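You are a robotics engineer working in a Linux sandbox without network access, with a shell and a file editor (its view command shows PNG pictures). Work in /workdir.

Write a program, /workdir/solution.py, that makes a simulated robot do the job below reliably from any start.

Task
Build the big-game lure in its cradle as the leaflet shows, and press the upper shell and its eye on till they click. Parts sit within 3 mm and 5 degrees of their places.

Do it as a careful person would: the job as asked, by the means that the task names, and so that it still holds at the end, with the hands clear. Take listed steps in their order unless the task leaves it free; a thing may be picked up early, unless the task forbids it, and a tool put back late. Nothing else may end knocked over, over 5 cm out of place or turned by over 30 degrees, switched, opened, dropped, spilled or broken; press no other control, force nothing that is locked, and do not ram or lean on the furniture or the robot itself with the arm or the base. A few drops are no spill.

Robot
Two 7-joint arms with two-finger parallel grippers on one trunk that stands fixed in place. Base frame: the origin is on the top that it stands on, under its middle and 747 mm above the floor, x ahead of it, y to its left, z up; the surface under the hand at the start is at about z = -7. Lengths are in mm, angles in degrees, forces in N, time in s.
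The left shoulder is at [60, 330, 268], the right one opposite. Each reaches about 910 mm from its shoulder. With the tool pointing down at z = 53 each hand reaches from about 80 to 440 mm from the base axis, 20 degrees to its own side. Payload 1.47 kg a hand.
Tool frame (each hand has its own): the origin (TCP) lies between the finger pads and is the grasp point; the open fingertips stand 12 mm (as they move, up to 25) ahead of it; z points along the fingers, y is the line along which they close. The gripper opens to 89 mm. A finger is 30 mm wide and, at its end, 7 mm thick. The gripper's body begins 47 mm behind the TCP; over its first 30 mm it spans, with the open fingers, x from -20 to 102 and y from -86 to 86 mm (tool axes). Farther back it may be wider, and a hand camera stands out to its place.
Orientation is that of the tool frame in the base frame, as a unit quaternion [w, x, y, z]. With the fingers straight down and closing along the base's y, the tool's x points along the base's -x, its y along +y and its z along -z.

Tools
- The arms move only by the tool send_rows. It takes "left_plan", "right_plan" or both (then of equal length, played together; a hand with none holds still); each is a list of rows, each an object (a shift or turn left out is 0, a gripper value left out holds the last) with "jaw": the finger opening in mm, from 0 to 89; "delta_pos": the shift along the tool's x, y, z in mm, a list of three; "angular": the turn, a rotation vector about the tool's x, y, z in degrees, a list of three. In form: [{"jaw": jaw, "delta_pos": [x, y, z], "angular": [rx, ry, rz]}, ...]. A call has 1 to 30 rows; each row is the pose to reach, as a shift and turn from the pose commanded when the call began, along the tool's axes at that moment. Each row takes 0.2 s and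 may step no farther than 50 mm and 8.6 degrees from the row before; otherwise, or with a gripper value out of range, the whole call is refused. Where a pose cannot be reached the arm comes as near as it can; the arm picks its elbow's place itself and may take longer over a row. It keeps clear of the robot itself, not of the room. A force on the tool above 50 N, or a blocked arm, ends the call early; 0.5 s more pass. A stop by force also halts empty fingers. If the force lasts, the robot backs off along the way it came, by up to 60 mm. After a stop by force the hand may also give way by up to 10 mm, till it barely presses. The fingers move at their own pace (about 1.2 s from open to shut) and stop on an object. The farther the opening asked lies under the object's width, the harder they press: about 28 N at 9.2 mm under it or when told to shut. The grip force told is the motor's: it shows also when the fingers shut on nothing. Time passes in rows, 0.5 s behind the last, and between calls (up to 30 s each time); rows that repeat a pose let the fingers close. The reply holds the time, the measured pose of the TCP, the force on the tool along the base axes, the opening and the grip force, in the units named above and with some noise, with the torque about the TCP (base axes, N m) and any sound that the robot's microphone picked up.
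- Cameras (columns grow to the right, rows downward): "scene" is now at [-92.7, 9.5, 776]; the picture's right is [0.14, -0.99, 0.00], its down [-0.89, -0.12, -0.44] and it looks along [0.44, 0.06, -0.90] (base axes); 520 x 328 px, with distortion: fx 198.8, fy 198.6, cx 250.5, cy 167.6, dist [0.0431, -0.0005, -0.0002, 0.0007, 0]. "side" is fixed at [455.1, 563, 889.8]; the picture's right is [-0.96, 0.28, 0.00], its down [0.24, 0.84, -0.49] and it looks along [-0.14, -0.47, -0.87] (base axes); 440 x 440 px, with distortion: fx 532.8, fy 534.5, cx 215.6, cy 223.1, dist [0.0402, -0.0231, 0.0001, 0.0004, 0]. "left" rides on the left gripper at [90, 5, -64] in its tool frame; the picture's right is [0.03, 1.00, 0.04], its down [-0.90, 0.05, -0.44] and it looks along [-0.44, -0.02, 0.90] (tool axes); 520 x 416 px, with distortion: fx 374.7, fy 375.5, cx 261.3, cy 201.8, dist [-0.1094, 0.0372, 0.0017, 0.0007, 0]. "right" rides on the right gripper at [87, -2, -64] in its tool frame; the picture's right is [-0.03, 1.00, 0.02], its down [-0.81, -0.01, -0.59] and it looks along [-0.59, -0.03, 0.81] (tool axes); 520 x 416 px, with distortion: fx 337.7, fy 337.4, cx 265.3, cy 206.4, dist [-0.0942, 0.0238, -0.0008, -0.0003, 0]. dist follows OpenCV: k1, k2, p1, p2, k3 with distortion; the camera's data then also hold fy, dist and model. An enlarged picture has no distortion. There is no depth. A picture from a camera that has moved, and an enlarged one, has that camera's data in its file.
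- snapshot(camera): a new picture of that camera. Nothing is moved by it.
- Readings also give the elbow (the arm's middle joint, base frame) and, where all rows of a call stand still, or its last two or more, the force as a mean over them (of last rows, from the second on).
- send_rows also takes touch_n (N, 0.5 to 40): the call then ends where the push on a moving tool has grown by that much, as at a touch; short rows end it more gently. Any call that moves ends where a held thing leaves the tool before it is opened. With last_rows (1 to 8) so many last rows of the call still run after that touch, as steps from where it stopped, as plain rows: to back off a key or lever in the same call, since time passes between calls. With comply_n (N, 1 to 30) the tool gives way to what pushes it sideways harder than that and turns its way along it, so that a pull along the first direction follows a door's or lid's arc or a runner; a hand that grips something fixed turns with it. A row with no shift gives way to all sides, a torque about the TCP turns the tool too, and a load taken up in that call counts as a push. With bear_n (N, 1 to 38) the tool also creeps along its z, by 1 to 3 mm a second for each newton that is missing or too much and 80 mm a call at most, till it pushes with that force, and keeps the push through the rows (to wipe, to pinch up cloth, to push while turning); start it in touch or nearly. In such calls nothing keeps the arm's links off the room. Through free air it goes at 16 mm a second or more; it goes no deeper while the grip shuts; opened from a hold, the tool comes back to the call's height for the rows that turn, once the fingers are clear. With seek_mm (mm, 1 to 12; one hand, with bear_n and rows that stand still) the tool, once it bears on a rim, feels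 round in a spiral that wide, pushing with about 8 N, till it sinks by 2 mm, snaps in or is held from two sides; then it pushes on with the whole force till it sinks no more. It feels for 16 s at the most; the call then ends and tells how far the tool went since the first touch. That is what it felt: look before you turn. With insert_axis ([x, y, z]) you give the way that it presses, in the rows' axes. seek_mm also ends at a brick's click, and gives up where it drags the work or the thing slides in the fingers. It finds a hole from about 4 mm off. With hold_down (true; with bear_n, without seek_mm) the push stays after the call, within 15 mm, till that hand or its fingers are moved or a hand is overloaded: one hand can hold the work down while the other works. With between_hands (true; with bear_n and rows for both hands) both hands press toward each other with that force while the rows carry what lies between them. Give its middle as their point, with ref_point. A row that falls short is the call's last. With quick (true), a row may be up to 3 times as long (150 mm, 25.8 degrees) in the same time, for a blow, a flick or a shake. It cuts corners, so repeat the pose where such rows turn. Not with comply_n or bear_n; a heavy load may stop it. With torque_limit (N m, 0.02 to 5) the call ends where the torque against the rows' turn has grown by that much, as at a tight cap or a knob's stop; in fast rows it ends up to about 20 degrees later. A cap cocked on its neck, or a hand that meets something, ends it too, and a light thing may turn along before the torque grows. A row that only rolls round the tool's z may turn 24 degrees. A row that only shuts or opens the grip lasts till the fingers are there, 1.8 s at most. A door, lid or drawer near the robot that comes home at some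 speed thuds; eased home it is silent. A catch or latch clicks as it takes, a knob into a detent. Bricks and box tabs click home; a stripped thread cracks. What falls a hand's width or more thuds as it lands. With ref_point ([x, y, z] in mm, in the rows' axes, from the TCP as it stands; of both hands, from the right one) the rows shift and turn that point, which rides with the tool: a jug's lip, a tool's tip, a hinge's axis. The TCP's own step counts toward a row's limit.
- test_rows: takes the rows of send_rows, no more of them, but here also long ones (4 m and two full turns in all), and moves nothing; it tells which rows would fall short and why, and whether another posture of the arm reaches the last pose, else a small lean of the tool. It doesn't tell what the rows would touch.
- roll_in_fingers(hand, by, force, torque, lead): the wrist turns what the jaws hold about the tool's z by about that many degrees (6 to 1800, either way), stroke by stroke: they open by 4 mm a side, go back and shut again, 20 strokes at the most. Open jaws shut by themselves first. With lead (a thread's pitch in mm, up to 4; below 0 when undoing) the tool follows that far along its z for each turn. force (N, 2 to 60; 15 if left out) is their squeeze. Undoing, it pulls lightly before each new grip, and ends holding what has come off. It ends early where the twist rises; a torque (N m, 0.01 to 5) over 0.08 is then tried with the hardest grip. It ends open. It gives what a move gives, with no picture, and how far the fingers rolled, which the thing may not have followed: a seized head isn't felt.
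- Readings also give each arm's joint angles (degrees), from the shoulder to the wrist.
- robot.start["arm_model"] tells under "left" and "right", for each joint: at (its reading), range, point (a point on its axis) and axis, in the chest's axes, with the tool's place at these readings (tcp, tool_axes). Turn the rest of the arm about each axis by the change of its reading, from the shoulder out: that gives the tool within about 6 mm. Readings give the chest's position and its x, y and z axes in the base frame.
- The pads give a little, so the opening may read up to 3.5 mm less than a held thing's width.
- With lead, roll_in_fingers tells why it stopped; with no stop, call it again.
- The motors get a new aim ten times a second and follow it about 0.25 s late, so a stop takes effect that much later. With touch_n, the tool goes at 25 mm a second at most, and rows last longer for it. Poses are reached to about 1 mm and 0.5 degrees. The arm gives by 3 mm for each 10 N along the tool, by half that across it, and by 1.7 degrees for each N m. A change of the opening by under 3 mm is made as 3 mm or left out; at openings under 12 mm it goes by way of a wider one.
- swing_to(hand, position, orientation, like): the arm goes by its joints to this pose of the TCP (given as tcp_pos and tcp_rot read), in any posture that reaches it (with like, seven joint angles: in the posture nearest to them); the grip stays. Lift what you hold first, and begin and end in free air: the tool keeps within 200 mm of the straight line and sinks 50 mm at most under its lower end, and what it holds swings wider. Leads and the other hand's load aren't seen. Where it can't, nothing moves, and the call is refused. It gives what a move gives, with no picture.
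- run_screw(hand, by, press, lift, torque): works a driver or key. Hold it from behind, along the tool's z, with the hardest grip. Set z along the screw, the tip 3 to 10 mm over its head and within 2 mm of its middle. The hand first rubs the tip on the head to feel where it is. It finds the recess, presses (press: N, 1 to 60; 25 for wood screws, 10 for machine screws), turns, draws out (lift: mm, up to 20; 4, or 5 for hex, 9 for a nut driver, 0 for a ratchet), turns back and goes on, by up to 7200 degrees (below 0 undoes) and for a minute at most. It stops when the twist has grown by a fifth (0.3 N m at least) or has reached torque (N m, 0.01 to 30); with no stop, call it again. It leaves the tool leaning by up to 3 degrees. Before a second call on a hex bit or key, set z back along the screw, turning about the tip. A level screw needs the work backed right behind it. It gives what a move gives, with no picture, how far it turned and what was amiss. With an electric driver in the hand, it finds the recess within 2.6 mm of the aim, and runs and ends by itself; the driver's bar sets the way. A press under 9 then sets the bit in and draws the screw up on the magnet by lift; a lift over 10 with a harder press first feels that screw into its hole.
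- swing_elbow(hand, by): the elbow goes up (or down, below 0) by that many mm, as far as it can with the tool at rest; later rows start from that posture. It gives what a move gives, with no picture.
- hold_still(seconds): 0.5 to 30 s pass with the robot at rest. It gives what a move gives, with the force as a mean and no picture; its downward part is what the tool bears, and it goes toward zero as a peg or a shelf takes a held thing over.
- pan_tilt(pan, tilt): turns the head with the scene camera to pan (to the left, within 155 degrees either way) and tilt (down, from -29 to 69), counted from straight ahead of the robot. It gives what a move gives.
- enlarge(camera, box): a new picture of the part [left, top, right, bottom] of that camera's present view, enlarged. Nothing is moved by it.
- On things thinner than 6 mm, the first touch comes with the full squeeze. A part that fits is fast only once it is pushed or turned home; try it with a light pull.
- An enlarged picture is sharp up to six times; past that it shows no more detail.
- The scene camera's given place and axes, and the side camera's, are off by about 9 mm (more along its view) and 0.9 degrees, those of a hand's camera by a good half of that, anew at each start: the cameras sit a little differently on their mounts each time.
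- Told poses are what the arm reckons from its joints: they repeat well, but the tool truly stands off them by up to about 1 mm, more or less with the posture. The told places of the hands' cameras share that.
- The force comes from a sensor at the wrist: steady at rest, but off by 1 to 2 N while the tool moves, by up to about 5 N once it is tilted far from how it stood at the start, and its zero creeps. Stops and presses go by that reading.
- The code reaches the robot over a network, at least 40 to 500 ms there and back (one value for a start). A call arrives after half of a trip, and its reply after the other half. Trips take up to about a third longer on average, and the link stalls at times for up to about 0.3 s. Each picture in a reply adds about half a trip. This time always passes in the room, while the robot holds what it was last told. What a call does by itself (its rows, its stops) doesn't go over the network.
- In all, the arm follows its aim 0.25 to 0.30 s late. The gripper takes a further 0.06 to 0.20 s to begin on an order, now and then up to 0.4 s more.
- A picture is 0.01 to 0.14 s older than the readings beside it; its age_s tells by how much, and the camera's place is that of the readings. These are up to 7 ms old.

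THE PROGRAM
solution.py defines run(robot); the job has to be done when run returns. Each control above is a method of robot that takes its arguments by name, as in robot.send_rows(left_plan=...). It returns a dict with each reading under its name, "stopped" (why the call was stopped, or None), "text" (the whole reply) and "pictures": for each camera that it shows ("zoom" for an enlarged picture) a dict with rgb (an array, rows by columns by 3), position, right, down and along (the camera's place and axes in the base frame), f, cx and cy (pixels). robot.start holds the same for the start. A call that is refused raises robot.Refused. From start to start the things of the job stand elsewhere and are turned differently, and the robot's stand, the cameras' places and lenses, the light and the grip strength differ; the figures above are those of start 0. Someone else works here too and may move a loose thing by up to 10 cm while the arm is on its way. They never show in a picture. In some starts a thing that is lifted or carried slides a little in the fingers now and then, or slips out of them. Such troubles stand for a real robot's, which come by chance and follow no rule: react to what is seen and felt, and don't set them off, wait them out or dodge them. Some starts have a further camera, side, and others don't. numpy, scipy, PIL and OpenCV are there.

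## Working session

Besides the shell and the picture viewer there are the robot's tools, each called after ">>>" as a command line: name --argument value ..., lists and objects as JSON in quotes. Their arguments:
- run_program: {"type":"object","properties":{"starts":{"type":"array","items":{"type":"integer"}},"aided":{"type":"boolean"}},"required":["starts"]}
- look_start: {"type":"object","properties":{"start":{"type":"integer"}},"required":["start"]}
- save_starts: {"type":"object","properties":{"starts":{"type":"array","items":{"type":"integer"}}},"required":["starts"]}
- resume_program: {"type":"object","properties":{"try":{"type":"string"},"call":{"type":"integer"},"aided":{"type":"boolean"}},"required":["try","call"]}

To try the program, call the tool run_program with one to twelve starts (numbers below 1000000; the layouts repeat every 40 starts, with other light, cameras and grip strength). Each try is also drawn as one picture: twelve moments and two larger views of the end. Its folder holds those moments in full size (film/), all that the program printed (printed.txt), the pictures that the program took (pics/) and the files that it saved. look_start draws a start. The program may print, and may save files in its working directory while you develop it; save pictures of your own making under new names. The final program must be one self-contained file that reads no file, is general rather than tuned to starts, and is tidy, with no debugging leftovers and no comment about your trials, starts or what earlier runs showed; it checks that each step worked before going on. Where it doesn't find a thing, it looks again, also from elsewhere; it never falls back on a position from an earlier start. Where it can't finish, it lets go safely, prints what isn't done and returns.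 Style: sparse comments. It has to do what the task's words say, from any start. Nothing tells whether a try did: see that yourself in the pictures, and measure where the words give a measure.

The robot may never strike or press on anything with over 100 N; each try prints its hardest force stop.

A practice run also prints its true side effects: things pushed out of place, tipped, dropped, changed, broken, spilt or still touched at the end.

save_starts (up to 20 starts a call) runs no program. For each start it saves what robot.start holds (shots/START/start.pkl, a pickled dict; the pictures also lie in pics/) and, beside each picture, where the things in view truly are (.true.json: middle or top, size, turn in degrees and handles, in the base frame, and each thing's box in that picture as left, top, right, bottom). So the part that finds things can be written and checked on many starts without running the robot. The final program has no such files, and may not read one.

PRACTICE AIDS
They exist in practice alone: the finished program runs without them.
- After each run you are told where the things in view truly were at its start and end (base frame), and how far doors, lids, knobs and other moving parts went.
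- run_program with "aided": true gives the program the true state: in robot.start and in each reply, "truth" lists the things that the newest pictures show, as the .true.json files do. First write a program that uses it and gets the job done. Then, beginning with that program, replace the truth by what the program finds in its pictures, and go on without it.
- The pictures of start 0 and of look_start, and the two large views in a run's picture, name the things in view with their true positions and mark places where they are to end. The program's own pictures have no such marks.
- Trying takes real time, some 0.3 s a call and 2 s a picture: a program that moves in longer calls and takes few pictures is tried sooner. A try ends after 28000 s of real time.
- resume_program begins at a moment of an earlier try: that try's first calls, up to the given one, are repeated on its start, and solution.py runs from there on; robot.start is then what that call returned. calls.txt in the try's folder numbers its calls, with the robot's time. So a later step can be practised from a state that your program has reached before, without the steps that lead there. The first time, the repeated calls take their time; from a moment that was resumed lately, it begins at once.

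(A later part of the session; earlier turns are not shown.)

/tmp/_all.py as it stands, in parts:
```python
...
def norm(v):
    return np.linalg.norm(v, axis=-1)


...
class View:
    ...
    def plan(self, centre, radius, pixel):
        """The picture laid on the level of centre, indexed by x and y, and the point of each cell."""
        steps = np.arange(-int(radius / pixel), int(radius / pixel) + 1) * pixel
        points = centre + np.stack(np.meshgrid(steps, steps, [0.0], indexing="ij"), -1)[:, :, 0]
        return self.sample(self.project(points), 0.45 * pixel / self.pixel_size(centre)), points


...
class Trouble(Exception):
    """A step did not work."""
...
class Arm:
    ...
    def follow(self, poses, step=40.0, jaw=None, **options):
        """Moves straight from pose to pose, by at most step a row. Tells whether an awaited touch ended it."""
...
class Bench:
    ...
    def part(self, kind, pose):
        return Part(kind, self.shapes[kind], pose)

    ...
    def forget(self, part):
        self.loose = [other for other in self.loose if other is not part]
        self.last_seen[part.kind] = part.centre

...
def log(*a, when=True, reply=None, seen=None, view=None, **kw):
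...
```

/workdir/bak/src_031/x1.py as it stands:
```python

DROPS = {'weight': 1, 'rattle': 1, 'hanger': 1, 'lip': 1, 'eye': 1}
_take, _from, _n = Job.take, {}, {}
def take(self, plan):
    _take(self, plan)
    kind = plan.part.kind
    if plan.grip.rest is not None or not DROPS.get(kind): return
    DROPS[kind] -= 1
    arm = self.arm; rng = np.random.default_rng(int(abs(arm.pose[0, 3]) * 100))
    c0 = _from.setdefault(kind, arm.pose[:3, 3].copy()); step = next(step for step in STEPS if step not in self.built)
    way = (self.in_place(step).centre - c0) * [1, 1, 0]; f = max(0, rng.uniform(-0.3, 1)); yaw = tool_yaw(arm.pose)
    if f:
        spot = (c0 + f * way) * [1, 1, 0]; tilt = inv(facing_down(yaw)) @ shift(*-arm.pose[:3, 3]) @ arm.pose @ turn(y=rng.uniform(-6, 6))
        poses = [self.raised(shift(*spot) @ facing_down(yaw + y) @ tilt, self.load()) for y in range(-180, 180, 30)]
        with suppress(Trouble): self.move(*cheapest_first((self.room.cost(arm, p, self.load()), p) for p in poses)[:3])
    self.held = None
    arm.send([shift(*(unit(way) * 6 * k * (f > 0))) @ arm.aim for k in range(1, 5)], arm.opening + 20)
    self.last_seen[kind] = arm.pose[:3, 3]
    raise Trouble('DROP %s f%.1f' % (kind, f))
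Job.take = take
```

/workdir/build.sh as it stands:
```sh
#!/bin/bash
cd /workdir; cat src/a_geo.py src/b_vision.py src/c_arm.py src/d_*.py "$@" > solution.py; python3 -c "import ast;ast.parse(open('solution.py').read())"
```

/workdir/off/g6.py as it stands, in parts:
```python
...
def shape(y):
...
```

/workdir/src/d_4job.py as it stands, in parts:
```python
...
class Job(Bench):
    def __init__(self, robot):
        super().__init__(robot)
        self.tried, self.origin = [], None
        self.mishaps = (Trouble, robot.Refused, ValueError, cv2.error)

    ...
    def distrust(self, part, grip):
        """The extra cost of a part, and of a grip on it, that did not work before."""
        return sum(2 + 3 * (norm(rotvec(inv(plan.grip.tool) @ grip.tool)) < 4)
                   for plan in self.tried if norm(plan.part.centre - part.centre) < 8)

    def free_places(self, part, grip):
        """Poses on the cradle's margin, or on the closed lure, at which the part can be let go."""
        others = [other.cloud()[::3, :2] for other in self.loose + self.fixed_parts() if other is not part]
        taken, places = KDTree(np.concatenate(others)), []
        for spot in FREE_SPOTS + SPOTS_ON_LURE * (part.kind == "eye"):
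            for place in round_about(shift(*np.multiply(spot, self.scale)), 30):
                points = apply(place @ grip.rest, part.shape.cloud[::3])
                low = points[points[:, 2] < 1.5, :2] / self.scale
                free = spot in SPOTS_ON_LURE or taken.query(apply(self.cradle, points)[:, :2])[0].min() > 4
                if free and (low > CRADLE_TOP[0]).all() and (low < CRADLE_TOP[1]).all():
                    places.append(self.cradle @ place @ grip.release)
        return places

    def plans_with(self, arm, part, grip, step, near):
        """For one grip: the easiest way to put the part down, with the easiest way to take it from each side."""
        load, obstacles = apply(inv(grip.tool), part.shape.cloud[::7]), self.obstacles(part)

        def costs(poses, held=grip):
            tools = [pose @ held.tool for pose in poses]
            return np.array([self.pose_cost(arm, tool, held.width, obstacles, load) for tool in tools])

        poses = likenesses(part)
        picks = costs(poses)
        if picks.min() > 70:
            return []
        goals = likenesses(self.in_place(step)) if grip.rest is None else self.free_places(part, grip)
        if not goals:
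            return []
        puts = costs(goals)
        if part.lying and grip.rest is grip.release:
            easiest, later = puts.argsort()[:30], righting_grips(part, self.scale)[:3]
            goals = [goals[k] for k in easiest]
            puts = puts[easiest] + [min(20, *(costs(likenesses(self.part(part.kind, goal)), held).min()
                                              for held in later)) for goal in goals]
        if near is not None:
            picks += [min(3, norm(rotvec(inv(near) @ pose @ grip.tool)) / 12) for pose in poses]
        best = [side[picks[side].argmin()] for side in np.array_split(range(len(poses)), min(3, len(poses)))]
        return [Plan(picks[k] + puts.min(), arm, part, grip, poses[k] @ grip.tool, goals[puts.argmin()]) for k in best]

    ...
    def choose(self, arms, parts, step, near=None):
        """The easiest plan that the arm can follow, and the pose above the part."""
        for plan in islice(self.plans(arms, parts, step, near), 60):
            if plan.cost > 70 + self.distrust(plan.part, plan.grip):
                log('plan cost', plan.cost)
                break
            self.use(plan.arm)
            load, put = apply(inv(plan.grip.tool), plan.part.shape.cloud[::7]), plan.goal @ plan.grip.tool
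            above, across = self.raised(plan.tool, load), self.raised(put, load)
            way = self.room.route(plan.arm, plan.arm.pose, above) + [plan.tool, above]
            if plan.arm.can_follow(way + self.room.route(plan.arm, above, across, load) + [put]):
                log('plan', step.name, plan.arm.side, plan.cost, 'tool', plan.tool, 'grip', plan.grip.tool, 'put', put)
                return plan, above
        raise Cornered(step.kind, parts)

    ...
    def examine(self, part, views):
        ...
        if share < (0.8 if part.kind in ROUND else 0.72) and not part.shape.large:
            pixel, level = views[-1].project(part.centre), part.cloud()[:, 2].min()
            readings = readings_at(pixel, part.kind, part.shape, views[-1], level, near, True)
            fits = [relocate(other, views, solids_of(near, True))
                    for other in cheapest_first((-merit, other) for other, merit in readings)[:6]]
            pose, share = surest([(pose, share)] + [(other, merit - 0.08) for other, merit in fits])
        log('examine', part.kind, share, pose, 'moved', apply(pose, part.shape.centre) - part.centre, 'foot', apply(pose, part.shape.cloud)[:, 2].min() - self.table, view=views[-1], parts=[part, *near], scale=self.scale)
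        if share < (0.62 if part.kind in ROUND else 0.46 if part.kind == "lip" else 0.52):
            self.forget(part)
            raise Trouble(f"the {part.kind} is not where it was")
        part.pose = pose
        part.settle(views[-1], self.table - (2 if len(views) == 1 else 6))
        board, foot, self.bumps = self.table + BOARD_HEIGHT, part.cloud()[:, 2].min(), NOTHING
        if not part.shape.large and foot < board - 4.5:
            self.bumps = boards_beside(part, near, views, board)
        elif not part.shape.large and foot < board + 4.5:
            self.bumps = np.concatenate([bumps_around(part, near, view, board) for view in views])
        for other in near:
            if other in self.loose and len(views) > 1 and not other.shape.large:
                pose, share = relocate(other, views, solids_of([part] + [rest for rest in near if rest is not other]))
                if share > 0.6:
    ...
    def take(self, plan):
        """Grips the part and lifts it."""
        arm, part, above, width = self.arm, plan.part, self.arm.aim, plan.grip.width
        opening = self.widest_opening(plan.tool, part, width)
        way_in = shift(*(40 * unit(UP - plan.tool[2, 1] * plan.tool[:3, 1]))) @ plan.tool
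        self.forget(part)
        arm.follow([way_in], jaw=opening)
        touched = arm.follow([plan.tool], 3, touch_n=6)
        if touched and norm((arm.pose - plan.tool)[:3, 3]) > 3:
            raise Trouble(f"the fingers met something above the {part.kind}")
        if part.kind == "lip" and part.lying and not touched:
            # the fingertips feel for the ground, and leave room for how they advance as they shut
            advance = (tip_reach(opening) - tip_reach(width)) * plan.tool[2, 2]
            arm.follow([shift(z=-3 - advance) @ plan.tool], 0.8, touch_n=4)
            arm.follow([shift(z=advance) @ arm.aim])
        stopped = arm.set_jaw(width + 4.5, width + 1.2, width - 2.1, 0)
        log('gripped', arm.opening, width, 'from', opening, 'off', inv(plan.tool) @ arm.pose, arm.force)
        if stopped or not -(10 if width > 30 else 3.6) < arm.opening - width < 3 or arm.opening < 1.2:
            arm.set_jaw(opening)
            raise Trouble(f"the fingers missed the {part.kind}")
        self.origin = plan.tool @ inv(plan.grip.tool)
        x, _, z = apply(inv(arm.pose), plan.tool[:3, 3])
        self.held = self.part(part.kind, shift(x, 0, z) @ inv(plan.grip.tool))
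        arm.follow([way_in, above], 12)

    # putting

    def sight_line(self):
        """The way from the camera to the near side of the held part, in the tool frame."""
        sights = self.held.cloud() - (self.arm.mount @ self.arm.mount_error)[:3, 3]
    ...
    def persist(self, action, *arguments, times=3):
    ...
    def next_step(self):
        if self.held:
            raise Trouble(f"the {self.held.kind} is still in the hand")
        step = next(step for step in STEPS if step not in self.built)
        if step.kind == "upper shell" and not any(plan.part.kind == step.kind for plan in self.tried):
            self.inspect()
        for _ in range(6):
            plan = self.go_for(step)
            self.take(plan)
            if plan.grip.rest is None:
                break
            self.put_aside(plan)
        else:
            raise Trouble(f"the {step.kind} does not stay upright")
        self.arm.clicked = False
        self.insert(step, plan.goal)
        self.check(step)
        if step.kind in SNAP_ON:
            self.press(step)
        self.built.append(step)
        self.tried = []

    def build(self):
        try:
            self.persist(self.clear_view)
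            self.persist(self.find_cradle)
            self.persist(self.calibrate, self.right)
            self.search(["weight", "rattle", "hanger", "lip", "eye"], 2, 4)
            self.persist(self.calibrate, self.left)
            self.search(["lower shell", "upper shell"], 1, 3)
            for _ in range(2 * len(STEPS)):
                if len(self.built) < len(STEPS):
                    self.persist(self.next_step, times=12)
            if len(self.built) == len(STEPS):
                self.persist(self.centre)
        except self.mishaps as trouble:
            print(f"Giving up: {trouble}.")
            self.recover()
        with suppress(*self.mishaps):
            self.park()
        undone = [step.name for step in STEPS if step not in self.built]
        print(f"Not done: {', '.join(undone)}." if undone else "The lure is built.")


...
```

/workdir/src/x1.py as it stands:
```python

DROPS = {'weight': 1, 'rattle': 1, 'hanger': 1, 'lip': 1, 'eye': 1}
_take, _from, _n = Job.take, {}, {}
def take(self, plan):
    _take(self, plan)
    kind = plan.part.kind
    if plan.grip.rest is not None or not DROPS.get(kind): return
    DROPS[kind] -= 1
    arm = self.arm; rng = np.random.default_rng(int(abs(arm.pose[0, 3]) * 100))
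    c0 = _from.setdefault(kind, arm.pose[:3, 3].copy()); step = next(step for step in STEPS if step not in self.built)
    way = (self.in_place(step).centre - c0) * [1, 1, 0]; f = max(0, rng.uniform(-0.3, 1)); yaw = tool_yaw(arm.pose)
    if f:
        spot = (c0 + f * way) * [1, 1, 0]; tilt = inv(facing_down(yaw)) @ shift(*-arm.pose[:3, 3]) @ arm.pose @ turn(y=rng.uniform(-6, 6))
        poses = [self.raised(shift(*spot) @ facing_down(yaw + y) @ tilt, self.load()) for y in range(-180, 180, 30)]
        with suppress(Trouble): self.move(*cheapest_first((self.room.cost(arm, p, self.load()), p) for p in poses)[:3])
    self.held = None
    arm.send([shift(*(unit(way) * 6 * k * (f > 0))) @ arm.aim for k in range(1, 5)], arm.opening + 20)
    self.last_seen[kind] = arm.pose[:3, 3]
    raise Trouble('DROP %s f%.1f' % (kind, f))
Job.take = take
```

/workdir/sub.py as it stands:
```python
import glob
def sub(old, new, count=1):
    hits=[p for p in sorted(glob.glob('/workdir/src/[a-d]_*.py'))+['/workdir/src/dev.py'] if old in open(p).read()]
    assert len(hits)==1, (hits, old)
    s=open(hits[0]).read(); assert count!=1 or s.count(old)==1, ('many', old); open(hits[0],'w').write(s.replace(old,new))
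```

```bash
cd /workdir && PYTHONPATH=. python3 - <<'E'
from sub import sub
sub("self.tried, self.origin = [], None", "self.tried, self.balked, self.origin = [], [], None")
sub('''    def free_places(self, part, grip):''', '''    def wariness(self, part, tool):
        """The extra cost of shutting the fingers along a line on which something was in their way before."""
        return sum(8 for plan in self.balked
                   if norm(plan.part.centre - part.centre) < 8 and abs(plan.tool[:3, 1] @ tool[:3, 1]) > 0.9)

    def free_places(self, part, grip):''')
sub('''        if near is not None:
            picks +=''', '''        picks += [self.wariness(part, pose @ grip.tool) for pose in poses]
        if near is not None:
            picks +=''')
sub("if plan.cost > 70 + self.distrust(plan.part, plan.grip):", "if plan.cost > 70 + self.distrust(plan.part, plan.grip) + self.wariness(plan.part, plan.tool):")
sub('''        self.forget(part)
        arm.follow([way_in], jaw=opening)
''', '''        self.forget(part)
        self.balked.append(plan)
        arm.follow([way_in], jaw=opening)
        unladen = arm.force[2]
''')
sub("< arm.opening - width < 3 or arm.opening < 1.2:", "< arm.opening - width < 1.5 or arm.opening < 1.2:")
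sub('''        arm.follow([way_in, above], 12)
''', '''        arm.follow([way_in, above], 12)
        log('weight', unladen - arm.force[2])
        if unladen - arm.force[2] > 1.2 + 0.6 * part.shape.large:
            raise Trouble(f"something came up with the {part.kind}")
        self.balked.pop()
''')
sub("        self.tried = []\n", "        self.tried, self.balked = [], []\n")
sub("self.persist(self.next_step, times=12)", "self.persist(self.next_step, times=20)")
E
sed -n '/def take(self/,/# putting/p' src/d_4job.py; grep -h -B3 -A8 "gripped 16.30 13.76" runs/023_start164/log.txt | cut -c1-170
```

```text
    def take(self, plan):
        """Grips the part and lifts it."""
        arm, part, above, width = self.arm, plan.part, self.arm.aim, plan.grip.width
        opening = self.widest_opening(plan.tool, part, width)
        way_in = shift(*(40 * unit(UP - plan.tool[2, 1] * plan.tool[:3, 1]))) @ plan.tool
        self.forget(part)
        self.balked.append(plan)
        arm.follow([way_in], jaw=opening)
        unladen = arm.force[2]
        touched = arm.follow([plan.tool], 3, touch_n=6)
        if touched and norm((arm.pose - plan.tool)[:3, 3]) > 3:
            raise Trouble(f"the fingers met something above the {part.kind}")
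        if part.kind == "lip" and part.lying and not touched:
            # the fingertips feel for the ground, and leave room for how they advance as they shut
            advance = (tip_reach(opening) - tip_reach(width)) * plan.tool[2, 2]
            arm.follow([shift(z=-3 - advance) @ plan.tool], 0.8, touch_n=4)
            arm.follow([shift(z=advance) @ arm.aim])
        stopped = arm.set_jaw(width + 4.5, width + 1.2, width - 2.1, 0)
        log('gripped', arm.opening, width, 'from', opening, 'off', inv(plan.tool) @ arm.pose, arm.force)
        if stopped or not -(10 if width > 30 else 3.6) < arm.opening - width < 1.5 or arm.opening < 1.2:
            arm.set_jaw(opening)
            raise Trouble(f"the fingers missed the {part.kind}")
        self.origin = plan.tool @ inv(plan.grip.tool)
        x, _, z = apply(inv(arm.pose), plan.tool[:3, 3])
        self.held = self.part(part.kind, shift(x, 0, z) @ inv(plan.grip.tool))
        arm.follow([way_in, above], 12)
        log('weight', unladen - arm.force[2])
        if unladen - arm.force[2] > 1.2 + 0.6 * part.shape.large:
            raise Trouble(f"something came up with the {part.kind}")
        self.balked.pop()

    # putting
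304   view 11 examine weight 0.94 [286.15 -263.52 29.39|-51.4 -33.2 162.7] moved [0.83 0.46 1.01] foot 25.75
310   view 12 examine weight 0.90 [284.99 -264.10 28.02|-51.7 -32.4 163.6] moved [-1.11 -0.56 -1.35] foot 24.38
310 plan weight at -50 mm right 13.71 tool [286.43 -276.59 63.12|-180.0 -6.4 96.6] grip [-23.33 0.00 29.08|180.0 52.0 180.0] put [292.56 -51.90 53.57|180.0 42.0 45.7]
321 gripped 16.30 13.76 from 29.76 off [0.33 -2.82 -0.95|0.5 -0.0 -0.1] [-9.1 -0.7 10.1]
322 REPLY {'stopped': 'stopped in row 3 (right hand): the held thing left the tool; the commanded pose is now the measured one'}
322 PRINT Trying again: the part slipped out of the fingers.
333 plan weight at -50 mm right 8.25 tool [287.58 -278.64 76.49|-180.0 -23.4 96.4] grip [-21.13 -0.00 30.84|180.0 35.0 180.0] put [340.57 -201.64 50.53|180.0 35.0 15.7]
336   view 13 examine weight 0.83 [288.18 -264.16 33.24|63.0 2.7 5.6] moved [  2.49  -1.14 -10.07] foot 29.27
342   view 14 examine weight 0.90 [287.98 -264.46 33.14|62.9 2.7 5.6] moved [-0.19 -0.29 -0.08] foot 29.18
342 plan weight at -50 mm right 18.35 tool [290.66 -286.16 68.32|180.0 -17.0 -83.0] grip [-21.39 0.00 35.48|180.0 -80.0 0.0] put [270.03 -54.81 59.91|180.0 -69.0 -44.3]
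352   view 15 examine weight 0.88 [287.95 -264.36 33.13|63.3 2.6 5.9] moved [ 0.01  0.06 -0.1 ] foot 29.14
352 plan weight at -50 mm right 15.38 tool [290.72 -286.30 68.16|180.0 -16.7 -82.8] grip [-21.39 0.00 35.48|180.0 -80.0 0.0] put [270.03 -54.81 59.91|180.0 -69.0 -44.3]
```

```bash
cd /workdir && PYTHONPATH=. python3 - <<'E'
from sub import sub
sub("along a line on which something was in their way before.", "along a line on which they failed to take the part before.")
E
./build.sh src/x1.py src/dev.py
```

```text
(no output)
```

>>> run_program --starts '[253,260,267,274,281,288,295,302]' --aided true

```text
start 253: the program ran to its end; ended at 2179 s after 1439 calls; force stops 0; side effects: none; picture: runs/033_start253/film.png
truly, at the start (base frame, mm): lure cradle middle [258.0, -2.0, 14.0], turned -178.0 degrees; lower lure shell middle [254.0, 235.0, 19.0], turned 105.0 degrees; brass weight middle [318.0, -181.0, 19.0], turned 144.0 degrees; brass weight middle [239.0, -180.0, 10.0], turned -28.0 degrees; brass weight middle [294.0, -193.0, 19.0], turned -41.0 degrees; lure rattle middle [402.0, -146.0, 19.0], turned 37.0 degrees; lure rattle middle [371.0, -140.0, 19.0], turned 165.0 degrees; hook hanger middle [422.0, -313.0, 9.0], turned 113.0 degrees; hook hanger middle [322.0, -220.0, 18.0], turned 77.0 degrees; hook hanger middle [325.0, -305.0, 18.0], turned 20.0 degrees; diving lip middle [381.0, -267.0, 23.0], turned -82.0 degrees; upper lure shell middle [331.0, 247.0, 17.0], turned -62.0 degrees; lure eye middle [289.0, -319.0, 17.0], turned -86.0 degrees; orange t-shirt middle [435.0, -511.0, 28.0], its own corners (two of the hem, then the upper outer ends) [[449.0, -589.0, -2.0], [431.0, -518.0, -2.0], [526.0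, -450.0, -2.0], [365.0, -574.0, -2.0]], the middle of its top edge [447.0, -425.0, 2.0], 21% lying open; lure leaflet middle [568.0, 24.0, 129.0], turned -74.0 degrees; folded orange t-shirt middle [159.0, -531.0, 28.0], turned -82.0 degrees
truly, at the end (base frame, mm): lure cradle middle [258.0, -2.0, 14.0], turned -178.0 degrees; lower lure shell middle [260.0, -12.0, 31.0], turned -178.0 degrees; brass weight middle [312.0, -2.0, 35.0], turned 139.0 degrees; brass weight middle [287.0, 1.0, 35.0], turned -83.0 degrees; brass weight middle [262.0, 2.0, 35.0], turned -94.0 degrees; lure rattle middle [214.0, -24.0, 35.0], turned 2.0 degrees; lure rattle middle [246.0, -25.0, 35.0], turned -61.0 degrees; hook hanger middle [368.0, -8.0, 34.0], turned 2.0 degrees; hook hanger middle [229.0, 13.0, 34.0], turned 92.0 degrees; hook hanger middle [152.0, -16.0, 34.0], turned -178.0 degrees; diving lip middle [173.0, 13.0, 36.0], turned 132.0 degrees; upper lure shell middle [260.0, -12.0, 47.0], turned -178.0 degrees; lure eye middle [175.0, -18.0, 58.0], turned -127.0 degrees; folded orange t-shirt middle [159.0, -531.0, 28.0], turned -82.0 degrees; orange t-shirt middle [435.0, -511.0, 29.0], its own corners (two of the hem, then the upper outer ends) [[449.0, -588.0, -2.0], [431.0, -518.0, -2.0], [527.0, -450.0, -2.0], [365.0, -574.0, -2.0]], the middle of its top edge [447.0, -425.0, 2.0], 21% lying open; folded orange t-shirt middle [169.0, -526.0, 7.0], turned -85.0 degrees
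Trying again: DROP weight f0.0.
Trying again: the fingers missed the weight.
Trying again: DROP rattle f0.7.
Trying again: the part slipped out of the fingers.
Trying again: the part slipped out of the fingers.
Trying again: DROP hanger f0.0.
Trying again: the hanger is not where it was.
Trying again: DROP lip f0.0.
Trying again: the part slipped out of the fingers.
Trying again: the part slipped out of the fingers.
Trying again: DROP eye f1.0.
Trying again: the right arm finds no way.
Trying again: the right arm finds no way.
Trying again: the eye is not where it was.
The lure is built.

start 260: the program ran to its end; ended at 2411 s after 1291 calls; force stops 0; side effects: none; picture: runs/033_start260/film.png
truly, at the start (base frame, mm): lure cradle middle [223.0, 136.0, 10.0], turned 9.0 degrees; lower lure shell middle [179.0, 421.0, 16.0], turned 102.0 degrees; brass weight middle [258.0, -145.0, 7.0], turned -169.0 degrees; brass weight middle [338.0, -136.0, 16.0], turned -83.0 degrees; brass weight middle [264.0, -254.0, 1.0], turned 86.0 degrees; lure rattle middle [463.0, -287.0, 7.0], turned -115.0 degrees; lure rattle middle [386.0, -98.0, 7.0], turned 4.0 degrees; hook hanger middle [415.0, -196.0, 18.0], turned 180.0 degrees; hook hanger middle [319.0, -338.0, 6.0], turned -104.0 degrees; hook hanger middle [355.0, -276.0, 15.0], turned -52.0 degrees; diving lip middle [410.0, -296.0, 20.0], turned -78.0 degrees; upper lure shell middle [284.0, 398.0, 14.0], turned 124.0 degrees; lure eye middle [304.0, -292.0, 15.0], turned 69.0 degrees; lure leaflet middle [556.0, 69.0, 128.0], turned -79.0 degrees; orange t-shirt middle [484.0, -473.0, 27.0], its own corners (two of the hem, then the upper outer ends) [[504.0, -549.0, -3.0], [481.0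, -481.0, -3.0], [571.0, -405.0, -4.0], [419.0, -542.0, -4.0]], the middle of its top edge [489.0, -387.0, 0.0], 21% lying open; folded orange t-shirt middle [211.0, -515.0, 26.0], turned -77.0 degrees
truly, at the end (base frame, mm): lure cradle middle [223.0, 136.0, 10.0], turned 9.0 degrees; lower lure shell middle [222.0, 143.0, 26.0], turned 10.0 degrees; brass weight middle [178.0, 129.0, 29.0], turned -134.0 degrees; brass weight middle [200.0, 129.0, 29.0], turned 86.0 degrees; brass weight middle [222.0, 131.0, 29.0], turned -105.0 degrees; lure rattle middle [261.0, 159.0, 29.0], turned -2.0 degrees; lure rattle middle [234.0, 157.0, 29.0], turned 35.0 degrees; hook hanger middle [315.0, 159.0, 28.0], turned 11.0 degrees; hook hanger middle [129.0, 127.0, 28.0], turned -170.0 degrees; hook hanger middle [252.0, 125.0, 28.0], turned -79.0 degrees; diving lip middle [301.0, 132.0, 30.0], turned -41.0 degrees; upper lure shell middle [222.0, 143.0, 40.0], turned 10.0 degrees; lure eye middle [295.0, 158.0, 49.0], turned 6.0 degrees; folded orange t-shirt middle [211.0, -515.0, 26.0], turned -77.0 degrees; lure body board middle [253.0, 366.0, 0.0], turned -72.0 degrees; folded orange t-shirt middle [220.0, -509.0, 5.0], turned -80.0 degrees
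Trying again: DROP weight f0.0.
Trying again: DROP rattle f0.8.
Trying again: DROP hanger f0.0.
Trying again: the part slipped out of the fingers.
Trying again: the fingers met something above the hanger.
Trying again: DROP lip f0.7.
Trying again: DROP eye f0.1.
Trying again: the fingers met something above the eye.
Trying again: the fingers met something above the eye.
Trying again: the fingers met something above the eye.
Trying again: the fingers met something above the eye.
Trying again: the fingers met something above the eye.
Trying again: the fingers met something above the eye.
Trying again: the fingers met something above the eye.
Trying again: the fingers met something above the eye.
The lure is built.

start 267: the program ran to its end; ended at 1868 s after 1200 calls; force stops 0; side effects: none; picture: runs/033_start267/film.png
truly, at the start (base frame, mm): lure cradle middle [247.0, 35.0, 16.0], turned 175.0 degrees; lower lure shell middle [200.0, 345.0, 22.0], turned 100.0 degrees; brass weight middle [362.0, -349.0, 22.0], turned 165.0 degrees; brass weight middle [284.0, -240.0, 22.0], turned -126.0 degrees; brass weight middle [392.0, -332.0, 22.0], turned -65.0 degrees; lure rattle middle [340.0, -303.0, 22.0], turned -129.0 degrees; lure rattle middle [337.0, -258.0, 22.0], turned -47.0 degrees; hook hanger middle [223.0, -218.0, 12.0], turned -70.0 degrees; hook hanger middle [234.0, -326.0, 12.0], turned 99.0 degrees; hook hanger middle [283.0, -184.0, 21.0], turned 152.0 degrees; diving lip middle [378.0, -308.0, 26.0], turned -83.0 degrees; upper lure shell middle [296.0, 344.0, 20.0], turned 112.0 degrees; lure eye middle [277.0, -350.0, 20.0], turned -83.0 degrees; orange t-shirt middle [417.0, -540.0, 31.0], its own corners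 (two of the hem, then the upper outer ends) [[431.0, -618.0, 1.0], [414.0, -547.0, 0.0], [510.0, -480.0, 0.0], [347.0, -603.0, 0.0]], the middle of its top edge [430.0, -454.0, 4.0], 21% lying open; lure leaflet middle [535.0, 136.0, 132.0], turned -84.0 degrees; folded orange t-shirt middle [142.0, -558.0, 30.0], turned -82.0 degrees
truly, at the end (base frame, mm): lure cradle middle [247.0, 35.0, 16.0], turned 175.0 degrees; lower lure shell middle [245.0, 25.0, 34.0], turned 175.0 degrees; brass weight middle [300.0, 28.0, 38.0], turned 153.0 degrees; brass weight middle [249.0, 38.0, 38.0], turned -180.0 degrees; brass weight middle [275.0, 34.0, 38.0], turned 47.0 degrees; lure rattle middle [229.0, 14.0, 38.0], turned -47.0 degrees; lure rattle middle [198.0, 19.0, 38.0], turned 176.0 degrees; hook hanger middle [354.0, 16.0, 37.0], turned -5.0 degrees; hook hanger middle [218.0, 55.0, 37.0], turned 85.0 degrees; hook hanger middle [136.0, 36.0, 37.0], turned 175.0 degrees; diving lip middle [162.0, 60.0, 39.0], turned 125.0 degrees; upper lure shell middle [245.0, 25.0, 50.0], turned 175.0 degrees; lure eye middle [159.0, 30.0, 62.0], turned 23.0 degrees; lure body board middle [257.0, 338.0, 4.0], turned -86.0 degrees; orange t-shirt middle [417.0, -540.0, 31.0], its own corners (two of the hem, then the upper outer ends) [[431.0, -618.0, 1.0], [414.0, -547.0, 0.0], [510.0, -480.0, 0.0], [347.0, -603.0, 0.0]], the middle of its top edge [430.0, -454.0, 4.0], 21% lying open; folded orange t-shirt middle [142.0, -558.0, 30.0], turned -82.0 degrees
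Trying again: DROP weight f0.5.
Trying again: the fingers missed the rattle.
Trying again: DROP rattle f0.0.
Trying again: the part slipped out of the fingers.
Trying again: DROP hanger f1.0.
Trying again: DROP lip f0.0.
Trying again: DROP eye f0.0.
The lure is built.

start 274: the program ran to its end; ended at 1818 s after 981 calls; force stops 0; side effects: none; picture: runs/033_start274/film.png
truly, at the start (base frame, mm): lure cradle middle [307.0, 104.0, 16.0], turned 15.0 degrees; lower lure shell middle [203.0, 458.0, 22.0], turned -86.0 degrees; brass weight middle [257.0, -109.0, 13.0], turned 50.0 degrees; brass weight middle [277.0, -298.0, 22.0], turned -68.0 degrees; brass weight middle [444.0, -257.0, 13.0], turned -177.0 degrees; lure rattle middle [462.0, -290.0, 8.0], turned 97.0 degrees; lure rattle middle [431.0, -136.0, 13.0], turned 178.0 degrees; hook hanger middle [311.0, -154.0, 21.0], turned -44.0 degrees; hook hanger middle [316.0, -102.0, 12.0], turned 167.0 degrees; hook hanger middle [390.0, -153.0, 21.0], turned 8.0 degrees; diving lip middle [413.0, -235.0, 26.0], turned -78.0 degrees; upper lure shell middle [340.0, 473.0, 20.0], turned -93.0 degrees; lure eye middle [299.0, -288.0, 20.0], turned -84.0 degrees; lure leaflet middle [597.0, 184.0, 133.0], turned -79.0 degrees; orange t-shirt middle [457.0, -470.0, 32.0], its own corners (two of the hem, then the upper outer ends) [[472.0, -548.0, 1.0], [453.0, -478.0, 1.0], [548.0, -408.0, 1.0], [388.0, -534.0, 1.0]], the middle of its top edge [468.0, -384.0, 5.0], 21% lying open; lure fittings board middle [346.0, -208.0, 10.0], turned -84.0 degrees
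truly, at the end (base frame, mm): lure cradle middle [307.0, 104.0, 16.0], turned 15.0 degrees; lower lure shell middle [306.0, 111.0, 33.0], turned 15.0 degrees; brass weight middle [259.0, 92.0, 36.0], turned 69.0 degrees; brass weight middle [283.0, 95.0, 36.0], turned -81.0 degrees; brass weight middle [307.0, 98.0, 36.0], turned 134.0 degrees; lure rattle middle [346.0, 132.0, 36.0], turned -68.0 degrees; hook hanger middle [405.0, 138.0, 35.0], turned 15.0 degrees; hook hanger middle [339.0, 95.0, 35.0], turned -76.0 degrees; hook hanger middle [206.0, 85.0, 35.0], turned -166.0 degrees; diving lip middle [391.0, 108.0, 37.0], turned -35.0 degrees; upper lure shell middle [306.0, 111.0, 48.0], turned 15.0 degrees; lure eye middle [383.0, 135.0, 59.0], turned -39.0 degrees; folded orange t-shirt middle [182.0, -494.0, 31.0], turned -81.0 degrees; lure body board middle [278.0, 426.0, 4.0], turned -91.0 degrees; folded orange t-shirt middle [191.0, -488.0, 10.0], turned -84.0 degrees; orange t-shirt middle [457.0, -470.0, 32.0], its own corners (two of the hem, then the upper outer ends) [[472.0, -548.0, 1.0], [453.0, -478.0, 1.0], [548.0, -408.0, 1.0], [388.0, -534.0, 1.0]], the middle of its top edge [468.0, -384.0, 5.0], 21% lying open
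Trying again: DROP weight f0.0.
Trying again: DROP rattle f0.0.
Trying again: DROP hanger f0.6.
Trying again: DROP lip f0.0.
Trying again: DROP eye f0.1.
The lure is built.

start 281: the program ran to its end; ended at 4025 s after 1945 calls; force stops 0; side effects: none; picture: runs/033_start281/film.png
truly, at the start (base frame, mm): lure cradle middle [277.0, 68.0, 10.0], turned 119.0 degrees; lower lure shell middle [294.0, 450.0, 16.0], turned 112.0 degrees; brass weight middle [433.0, -177.0, 16.0], turned -8.0 degrees; brass weight middle [265.0, -246.0, 7.0], turned -126.0 degrees; brass weight middle [233.0, -162.0, 1.0], turned 111.0 degrees; lure rattle middle [400.0, -287.0, 16.0], turned -103.0 degrees; lure rattle middle [380.0, -85.0, 16.0], turned -135.0 degrees; hook hanger middle [353.0, -124.0, 15.0], turned 126.0 degrees; hook hanger middle [443.0, -245.0, 15.0], turned 124.0 degrees; hook hanger middle [380.0, -233.0, 15.0], turned 111.0 degrees; diving lip middle [429.0, -249.0, 20.0], turned -74.0 degrees; upper lure shell middle [187.0, 391.0, 14.0], turned -77.0 degrees; lure eye middle [327.0, -297.0, 15.0], turned -73.0 degrees; lure leaflet middle [555.0, 189.0, 127.0], turned -90.0 degrees; orange t-shirt middle [467.0, -462.0, 26.0], its own corners (two of the hem, then the upper outer ends) [[486.0, -539.0, -4.0], [464.0, -470.0, -4.0], [555.0, -396.0, -5.0], [402.0, -530.0, -5.0]], the middle of its top edge [474.0, -376.0, -1.0], 21% lying open; folded orange t-shirt middle [194.0, -500.0, 25.0], turned -78.0 degrees
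truly, at the end (base frame, mm): lure cradle middle [277.0, 68.0, 10.0], turned 119.0 degrees; lower lure shell middle [272.0, 63.0, 27.0], turned 118.0 degrees; brass weight middle [294.0, 45.0, 30.0], turned 143.0 degrees; brass weight middle [302.0, 22.0, 30.0], turned -16.0 degrees; lure rattle middle [243.0, 97.0, 30.0], turned 136.0 degrees; lure rattle middle [255.0, 70.0, 30.0], turned 171.0 degrees; hook hanger middle [259.0, 48.0, 30.0], turned 171.0 degrees; hook hanger middle [224.0, 153.0, 29.0], turned 121.0 degrees; hook hanger middle [281.0, 99.0, 29.0], turned 28.0 degrees; diving lip middle [430.0, -249.0, 20.0], turned -74.0 degrees; upper lure shell middle [187.0, 391.0, 14.0], turned -77.0 degrees; lure eye middle [328.0, -298.0, 15.0], turned -73.0 degrees; folded orange t-shirt middle [194.0, -500.0, 25.0], turned -78.0 degrees; lure body board middle [255.0, 392.0, -1.0], turned -75.0 degrees; folded orange t-shirt middle [203.0, -494.0, 4.0], turned -81.0 degrees; orange t-shirt middle [467.0, -462.0, 26.0], its own corners (two of the hem, then the upper outer ends) [[486.0, -539.0, -4.0], [464.0, -470.0, -4.0], [555.0, -396.0, -5.0], [402.0, -530.0, -5.0]], the middle of its top edge [474.0, -376.0, -1.0], 21% lying open
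Trying again: DROP weight f0.0.
Trying again: DROP rattle f0.3.
Trying again: the left arm finds no way.
Trying again: DROP hanger f0.6.
Trying again: the hanger is not where it was.
Trying again: there is no way to take the hanger.
Trying again: there is no way to take the hanger.
Trying again: there is no way to take the hanger.
Trying again: the hanger is not where it was.
Trying again: the hanger is not where it was.
Trying again: the hanger is not where it was.
Trying again: the hanger is not where it was.
Trying again: the hanger is not where it was.
Trying again: the hanger is not where it was.
Trying again: the hanger is not where it was.
Giving up: no hanger is to be seen.
Not done: hanger at -91 mm, lip, upper shell, eye.

start 288: the program ran to its end; ended at 1445 s after 969 calls; force stops 0; side effects: none; picture: runs/033_start288/film.png
truly, at the start (base frame, mm): lure cradle middle [302.0, 46.0, 8.0], turned -86.0 degrees; lower lure shell middle [211.0, 371.0, 14.0], turned -110.0 degrees; brass weight middle [267.0, -190.0, 14.0], turned -145.0 degrees; brass weight middle [253.0, -333.0, 14.0], turned 72.0 degrees; brass weight middle [239.0, -149.0, 14.0], turned -104.0 degrees; lure rattle middle [368.0, -138.0, 14.0], turned -7.0 degrees; lure rattle middle [409.0, -200.0, 5.0], turned 68.0 degrees; hook hanger middle [336.0, -215.0, 13.0], turned -149.0 degrees; hook hanger middle [241.0, -237.0, 13.0], turned -147.0 degrees; hook hanger middle [280.0, -254.0, 13.0], turned -8.0 degrees; diving lip middle [394.0, -284.0, 18.0], turned -81.0 degrees; upper lure shell middle [330.0, 361.0, 12.0], turned 70.0 degrees; lure eye middle [276.0, -330.0, 13.0], turned -86.0 degrees; orange t-shirt middle [416.0, -519.0, 24.0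], its own corners (two of the hem, then the upper outer ends) [[427.0, -598.0, -6.0], [412.0, -527.0, -6.0], [510.0, -463.0, -7.0], [344.0, -580.0, -7.0]], the middle of its top edge [432.0, -434.0, -3.0], 21% lying open; lure leaflet middle [589.0, 44.0, 125.0], turned -91.0 degrees; lure fittings board middle [323.0, -242.0, 2.0], turned -86.0 degrees
truly, at the end (base frame, mm): lure cradle middle [230.0, 20.0, 8.0], turned -85.0 degrees; lower lure shell middle [238.0, 21.0, 24.0], turned -84.0 degrees; brass weight middle [225.0, 46.0, 28.0], turned -78.0 degrees; brass weight middle [225.0, 22.0, 28.0], turned 154.0 degrees; brass weight middle [226.0, 70.0, 28.0], turned -91.0 degrees; lure rattle middle [251.0, 9.0, 28.0], turned -45.0 degrees; lure rattle middle [251.0, -21.0, 28.0], turned -111.0 degrees; hook hanger middle [247.0, -79.0, 27.0], turned -84.0 degrees; hook hanger middle [228.0, 121.0, 27.0], turned 96.0 degrees; hook hanger middle [216.0, -9.0, 27.0], turned -174.0 degrees; diving lip middle [220.0, -61.0, 29.0], turned -134.0 degrees; upper lure shell middle [238.0, 21.0, 39.0], turned -84.0 degrees; lure eye middle [248.0, -57.0, 50.0], turned -9.0 degrees; lure body board middle [275.0, 360.0, -3.0], turned -93.0 degrees; orange t-shirt middle [416.0, -519.0, 24.0], its own corners (two of the hem, then the upper outer ends) [[427.0, -598.0, -6.0], [412.0, -527.0, -6.0], [510.0, -463.0, -7.0], [344.0, -580.0, -7.0]], the middle of its top edge [432.0, -434.0, -3.0], 21% lying open; folded orange t-shirt middle [140.0, -528.0, 23.0], turned -84.0 degrees
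Trying again: the fingertips did not meet the work where it was seen.
Trying again: DROP weight f0.0.
Trying again: DROP rattle f0.8.
Trying again: DROP hanger f0.6.
Trying again: DROP lip f0.2.
Trying again: the upper shell does not go in.
Trying again: DROP eye f0.7.
The lure is built.

start 295: the program ran to its end; ended at 2100 s after 1191 calls; force stops 0; side effects: none; picture: runs/033_start295/film.png
truly, at the start (base frame, mm): lure cradle middle [277.0, 14.0, 14.0], turned -24.0 degrees; lower lure shell middle [390.0, 358.0, 20.0], turned -138.0 degrees; brass weight middle [350.0, -224.0, 21.0], turned 151.0 degrees; brass weight middle [297.0, -373.0, 21.0], turned -176.0 degrees; brass weight middle [398.0, -335.0, 21.0], turned -4.0 degrees; lure rattle middle [395.0, -163.0, 11.0], turned 24.0 degrees; lure rattle middle [319.0, -160.0, 11.0], turned -103.0 degrees; hook hanger middle [282.0, -198.0, 19.0], turned 8.0 degrees; hook hanger middle [316.0, -286.0, 19.0], turned 29.0 degrees; hook hanger middle [291.0, -316.0, 19.0], turned -174.0 degrees; diving lip middle [362.0, -307.0, 25.0], turned -92.0 degrees; upper lure shell middle [276.0, 371.0, 18.0], turned 55.0 degrees; lure eye middle [266.0, -368.0, 19.0], turned -80.0 degrees; lure leaflet middle [560.0, 0.0, 130.0], turned -92.0 degrees; orange t-shirt middle [366.0, -551.0, 29.0], its own corners (two of the hem, then the upper outer ends) [[368.0, -630.0, -2.0], [361.0, -558.0, -2.0], [466.0, -505.0, -2.0], [288.0, -604.0, -2.0]], the middle of its top edge [391.0, -468.0, 2.0], 21% lying open; lure fittings board middle [310.0, -278.0, 7.0], turned -80.0 degrees
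truly, at the end (base frame, mm): lure cradle middle [277.0, 14.0, 14.0], turned -24.0 degrees; lower lure shell middle [281.0, 22.0, 32.0], turned -24.0 degrees; brass weight middle [275.0, 33.0, 29.0], turned -63.0 degrees; brass weight middle [251.0, 23.0, 35.0], turned -21.0 degrees; brass weight middle [229.0, 37.0, 35.0], turned 76.0 degrees; lure rattle middle [395.0, -163.0, 11.0], turned 24.0 degrees; lure rattle middle [319.0, -160.0, 11.0], turned -103.0 degrees; hook hanger middle [282.0, -198.0, 19.0], turned 8.0 degrees; hook hanger middle [316.0, -286.0, 19.0], turned 29.0 degrees; hook hanger middle [291.0, -316.0, 19.0], turned -174.0 degrees; diving lip middle [362.0, -307.0, 25.0], turned -92.0 degrees; upper lure shell middle [276.0, 371.0, 18.0], turned 55.0 degrees; lure eye middle [266.0, -368.0, 19.0], turned -80.0 degrees; lure body board middle [321.0, 355.0, 2.0], turned -120.0 degrees; orange t-shirt middle [366.0, -551.0, 29.0], its own corners (two of the hem, then the upper outer ends) [[368.0, -630.0, -2.0], [361.0, -558.0, -2.0], [466.0, -505.0, -2.0], [288.0, -604.0, -2.0]], the middle of its top edge [391.0, -468.0, 2.0], 21% lying open; lure fittings board middle [310.0, -278.0, 7.0], turned -80.0 degrees
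Trying again: DROP weight f0.9.
Trying again: the weight is not where it was.
Trying again: the weight is not where it was.
Trying again: the weight is not where it was.
Trying again: the weight is not where it was.
Trying again: the weight is not where it was.
Trying again: the weight is not where it was.
Trying again: the weight is not where it was.
Trying again: the weight is not where it was.
Trying again: the weight is not where it was.
Trying again: the weight is not where it was.
Trying again: the weight is not where it was.
Trying again: the weight is not where it was.
Trying again: the weight is not where it was.
Trying again: the weight is not where it was.
Trying again: the weight is not where it was.
Trying again: the weight is not where it was.
Trying again: the weight is not where it was.
Trying again: the weight is not where it was.
Trying again: the weight is not where it was.
Trying again: the weight is not where it was.
Giving up: the weight is not where it was.
Not done: weight at -2 mm, rattle at 14 mm, rattle at 44 mm, hanger at 91 mm, hanger at 28 mm, hanger at -91 mm, lip, upper shell, eye.

start 302: the program ran to its end; ended at 1205 s after 867 calls; force stops 1, the hardest at 50 N; side effects: none; picture: runs/033_start302/film.png
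truly, at the start (base frame, mm): lure cradle middle [259.0, 30.0, 13.0], turned -169.0 degrees; lower lure shell middle [189.0, 291.0, 18.0], turned 98.0 degrees; brass weight middle [276.0, -379.0, 10.0], turned -103.0 degrees; brass weight middle [253.0, -238.0, 10.0], turned -16.0 degrees; brass weight middle [304.0, -180.0, 19.0], turned 162.0 degrees; lure rattle middle [429.0, -300.0, 19.0], turned 176.0 degrees; lure rattle middle [241.0, -175.0, 10.0], turned 146.0 degrees; hook hanger middle [380.0, -206.0, 18.0], turned -76.0 degrees; hook hanger middle [287.0, -234.0, 18.0], turned 5.0 degrees; hook hanger middle [358.0, -285.0, 18.0], turned 165.0 degrees; diving lip middle [391.0, -281.0, 23.0], turned -85.0 degrees; upper lure shell middle [301.0, 333.0, 16.0], turned -48.0 degrees; lure eye middle [310.0, -344.0, 19.0], turned -80.0 degrees; lure leaflet middle [552.0, -8.0, 130.0], turned -83.0 degrees; orange t-shirt middle [465.0, -523.0, 29.0], its own corners (two of the hem, then the upper outer ends) [[484.0, -600.0, -2.0], [462.0, -531.0, -2.0], [552.0, -457.0, -2.0], [399.0, -591.0, -2.0]], the middle of its top edge [471.0, -437.0, 2.0], 21% lying open; folded orange t-shirt middle [191.0, -562.0, 28.0], turned -78.0 degrees
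truly, at the end (base frame, mm): lure cradle middle [259.0, 30.0, 13.0], turned -169.0 degrees; lower lure shell middle [261.0, 24.0, 29.0], turned -170.0 degrees; brass weight middle [284.0, 39.0, 32.0], turned 27.0 degrees; brass weight middle [260.0, 36.0, 32.0], turned -11.0 degrees; brass weight middle [308.0, 40.0, 32.0], turned -168.0 degrees; lure rattle middle [250.0, 10.0, 32.0], turned -120.0 degrees; lure rattle middle [220.0, 6.0, 32.0], turned 110.0 degrees; hook hanger middle [358.0, 42.0, 31.0], turned 10.0 degrees; hook hanger middle [163.0, 6.0, 31.0], turned -170.0 degrees; hook hanger middle [229.0, 43.0, 31.0], turned 101.0 degrees; diving lip middle [179.0, 34.0, 33.0], turned 141.0 degrees; upper lure shell middle [261.0, 24.0, 44.0], turned -170.0 degrees; lure eye middle [184.0, 7.0, 54.0], turned 174.0 degrees; folded orange t-shirt middle [191.0, -562.0, 28.0], turned -78.0 degrees; lure body board middle [248.0, 307.0, 2.0], turned -73.0 degrees; folded orange t-shirt middle [200.0, -556.0, 7.0], turned -81.0 degrees
Trying again: DROP weight f0.4.
Trying again: DROP rattle f0.7.
Trying again: DROP hanger f0.8.
Trying again: the part slipped out of the fingers.
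Trying again: DROP lip f0.3.
Trying again: DROP eye f0.3.
The lure is built.
```

```bash
cd /workdir && cp bak/solution_final_030.py solution.py; grep -h " weight " runs/033_*/log.txt | awk '$2=="weight"{n++; s+=$3; q+=$3*$3; if($3>m)m=$3} END{print n, s/n, sqrt(q/n-(s/n)^2), m}'; grep -A32 "DROP weight" runs/033_start295/log.txt | grep -v "feel\| work " | cut -c1-170; cat off/show.py | head -30
```

```text
181 0.249171 0.300206 1.10
254 PRINT Trying again: DROP weight f0.9.
263   view 10 survey [228.8  41.6] -20
263 loose [('rat', 320, -158, 11), ('weiL', 275, 34, 28), ('upp', 276, 373, 16), ('eye', 262, -369, 14), ('rat', 395, -161, 12), ('wei', 397, -334, 19), ('han', 300, -314
284   view 11 examine weight 0.41 [276.10 22.83 18.23|7.0 3.3 -4.0] moved [  2.18 -13.15   4.39] foot 20.31
284 PRINT Trying again: the weight is not where it was.
289   view 12 survey [274.58  34.24] 35
289 loose [('rat', 396, -160, 12), ('rat', 319, -158, 10), ('eyeL', 281, 42, 48), ('upp', 276, 373, 16), ('eye', 262, -369, 14), ('wei', 397, -334, 19), ('han', 300, -314
302   view 13 survey [274.58  34.24] 80
302 loose [('han', 270, -202, 15), ('rat', 395, -159, 12), ('rat', 319, -158, 10), ('upp', 276, 373, 16), ('eye', 262, -369, 14), ('wei', 397, -334, 19), ('han', 300, -31
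322 plan weight at -50 mm right 0.00 tool [396.47 -333.95 47.12|-179.3 -0.1 -0.4] grip [0.00 0.00 41.99|180.0 0.0 0.0] put [229.65 38.42 64.52|-180.0 0.0 76.0]
325   view 14 examine weight 0.91 [397.79 -333.64 7.02|0.2 0.2 -7.8] moved [ 1.32 -0.06  1.9 ] foot 10.13
329   view 15 examine weight 0.91 [397.94 -333.46 6.70|0.2 0.0 -4.1] moved [ 0.11  0.18 -0.32] foot 9.81
329 plan weight at -50 mm right 0.31 tool [397.93 -333.60 48.69|-179.8 0.0 -4.1] grip [0.00 0.00 41.99|180.0 0.0 0.0] put [229.65 38.42 64.26|-180.0 0.0 76.0]
337 gripped 13.90 13.86 from 29.86 off [-0.10 0.51 -0.21|-0.5 0.0 0.3] [ 0.5  0.4 -0.1]
340 weight 0.30
344 held weigh 0.81 [-0.66  0.07 -0.71] [-0.08  0.25  0.03] y 0.07
348 held weigh 0.89 [ 0.05 -0.02 -0.06] [ 0.14  0.11 -0.08] y 0.05
352 lowered True 0.20 [0.33 -0.16 -0.20|0.0 0.0 0.1] [0.3 0.5 0.3]
355   view 19 CHECK weight at -50 mm 0.90 1.00 [0.1  0.03 0.31]
360   view 20 survey [ 397.94 -333.5 ] -35
360 loose [('eye', 259, -363, 13), ('han', 272, -194, 20), ('wei', 295, -369, 19), ('han', 305, -286, 18), ('rat', 397, -160, 12), ('han', 301, -310, 18), ('lip', 362, -3
396   view 21 survey [ 397.94 -333.5 ] 90
396 loose [('rat', 396, -160, 13), ('rat', 320, -156, 12), ('eye', 262, -367, 14), ('lip', 361, -306, 21), ('wei', 294, -371, 17), ('han', 301, -313, 17), ('han', 306, -2
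396 plan weight at -26 mm right 0.58 tool [294.30 -371.89 44.95|-179.1 -0.2 -10.7] grip [0.00 0.00 41.99|180.0 0.0 0.0] put [250.59 22.62 63.40|180.0 0.0 145.5]
427   view 22 examine weight 0.85 [296.61 -372.05 6.37|0.4 -0.3 6.9] moved [ 2.06 -0.67  3.4 ] foot 9.45
431   view 23 examine weight 0.84 [296.73 -371.87 6.71|0.3 -0.2 -1.4] moved [0.13 0.22 0.34] foot 9.81
431 plan weight at -26 mm right 0.44 tool [296.60 -372.08 48.70|-179.7 -0.1 -11.4] grip [0.00 0.00 41.99|180.0 0.0 0.0] put [250.59 22.62 63.40|180.0 0.0 145.5]
440 gripped 13.60 13.86 from 29.86 off [-0.31 -0.02 -0.50|-0.2 0.1 -0.0] [0.3 0.5 0.2]
442 weight 0.50
448 held weigh 0.86 [-0.53  0.08 -0.6 ] [-0.16  0.04  0.03] y 0.08
exec(open('/workdir/off/lib.py').read())
run = sys.argv[1]; D = load(run); ims = []; cache = {}
for i in sys.argv[2:]:
    raw = i.endswith('r'); i = int(i.rstrip('r'))
    d = D[i]; v = undump(d); k = 640 / v.size[0]; im = cv2.resize(bgr(v.rgb), None, fx=k, fy=k, interpolation=cv2.INTER_CUBIC)
    if 'parts' in d and not raw:
        sh = cache.setdefault(round(d['scale'], 3), None) or make_shapes(d['scale']); cache[round(d['scale'], 3)] = sh
        for kind, pose in d['parts']: draw(im, v, sh[kind], pose, (255, 0, 255) if 'shell' in kind or kind == 'cradle' else (0, 255, 0), k)
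    cv2.putText(im, f"{i} {d['tag']}", (4, 16), 0, 0.55, (0, 255, 255), 1); ims.append(im)
h = max(i.shape[0] for i in ims); ims = [np.pad(i, ((0, h - i.shape[0]), (0, 0), (0, 0))) for i in ims]
n = 2 if len(ims) in (2, 4) else min(3, len(ims))
while len(ims) % n: ims.append(0 * ims[0])
cv2.imwrite('/workdir/v/show.png', np.vstack([np.hstack(ims[i:i + n]) for i in range(0, len(ims), n)]))
```

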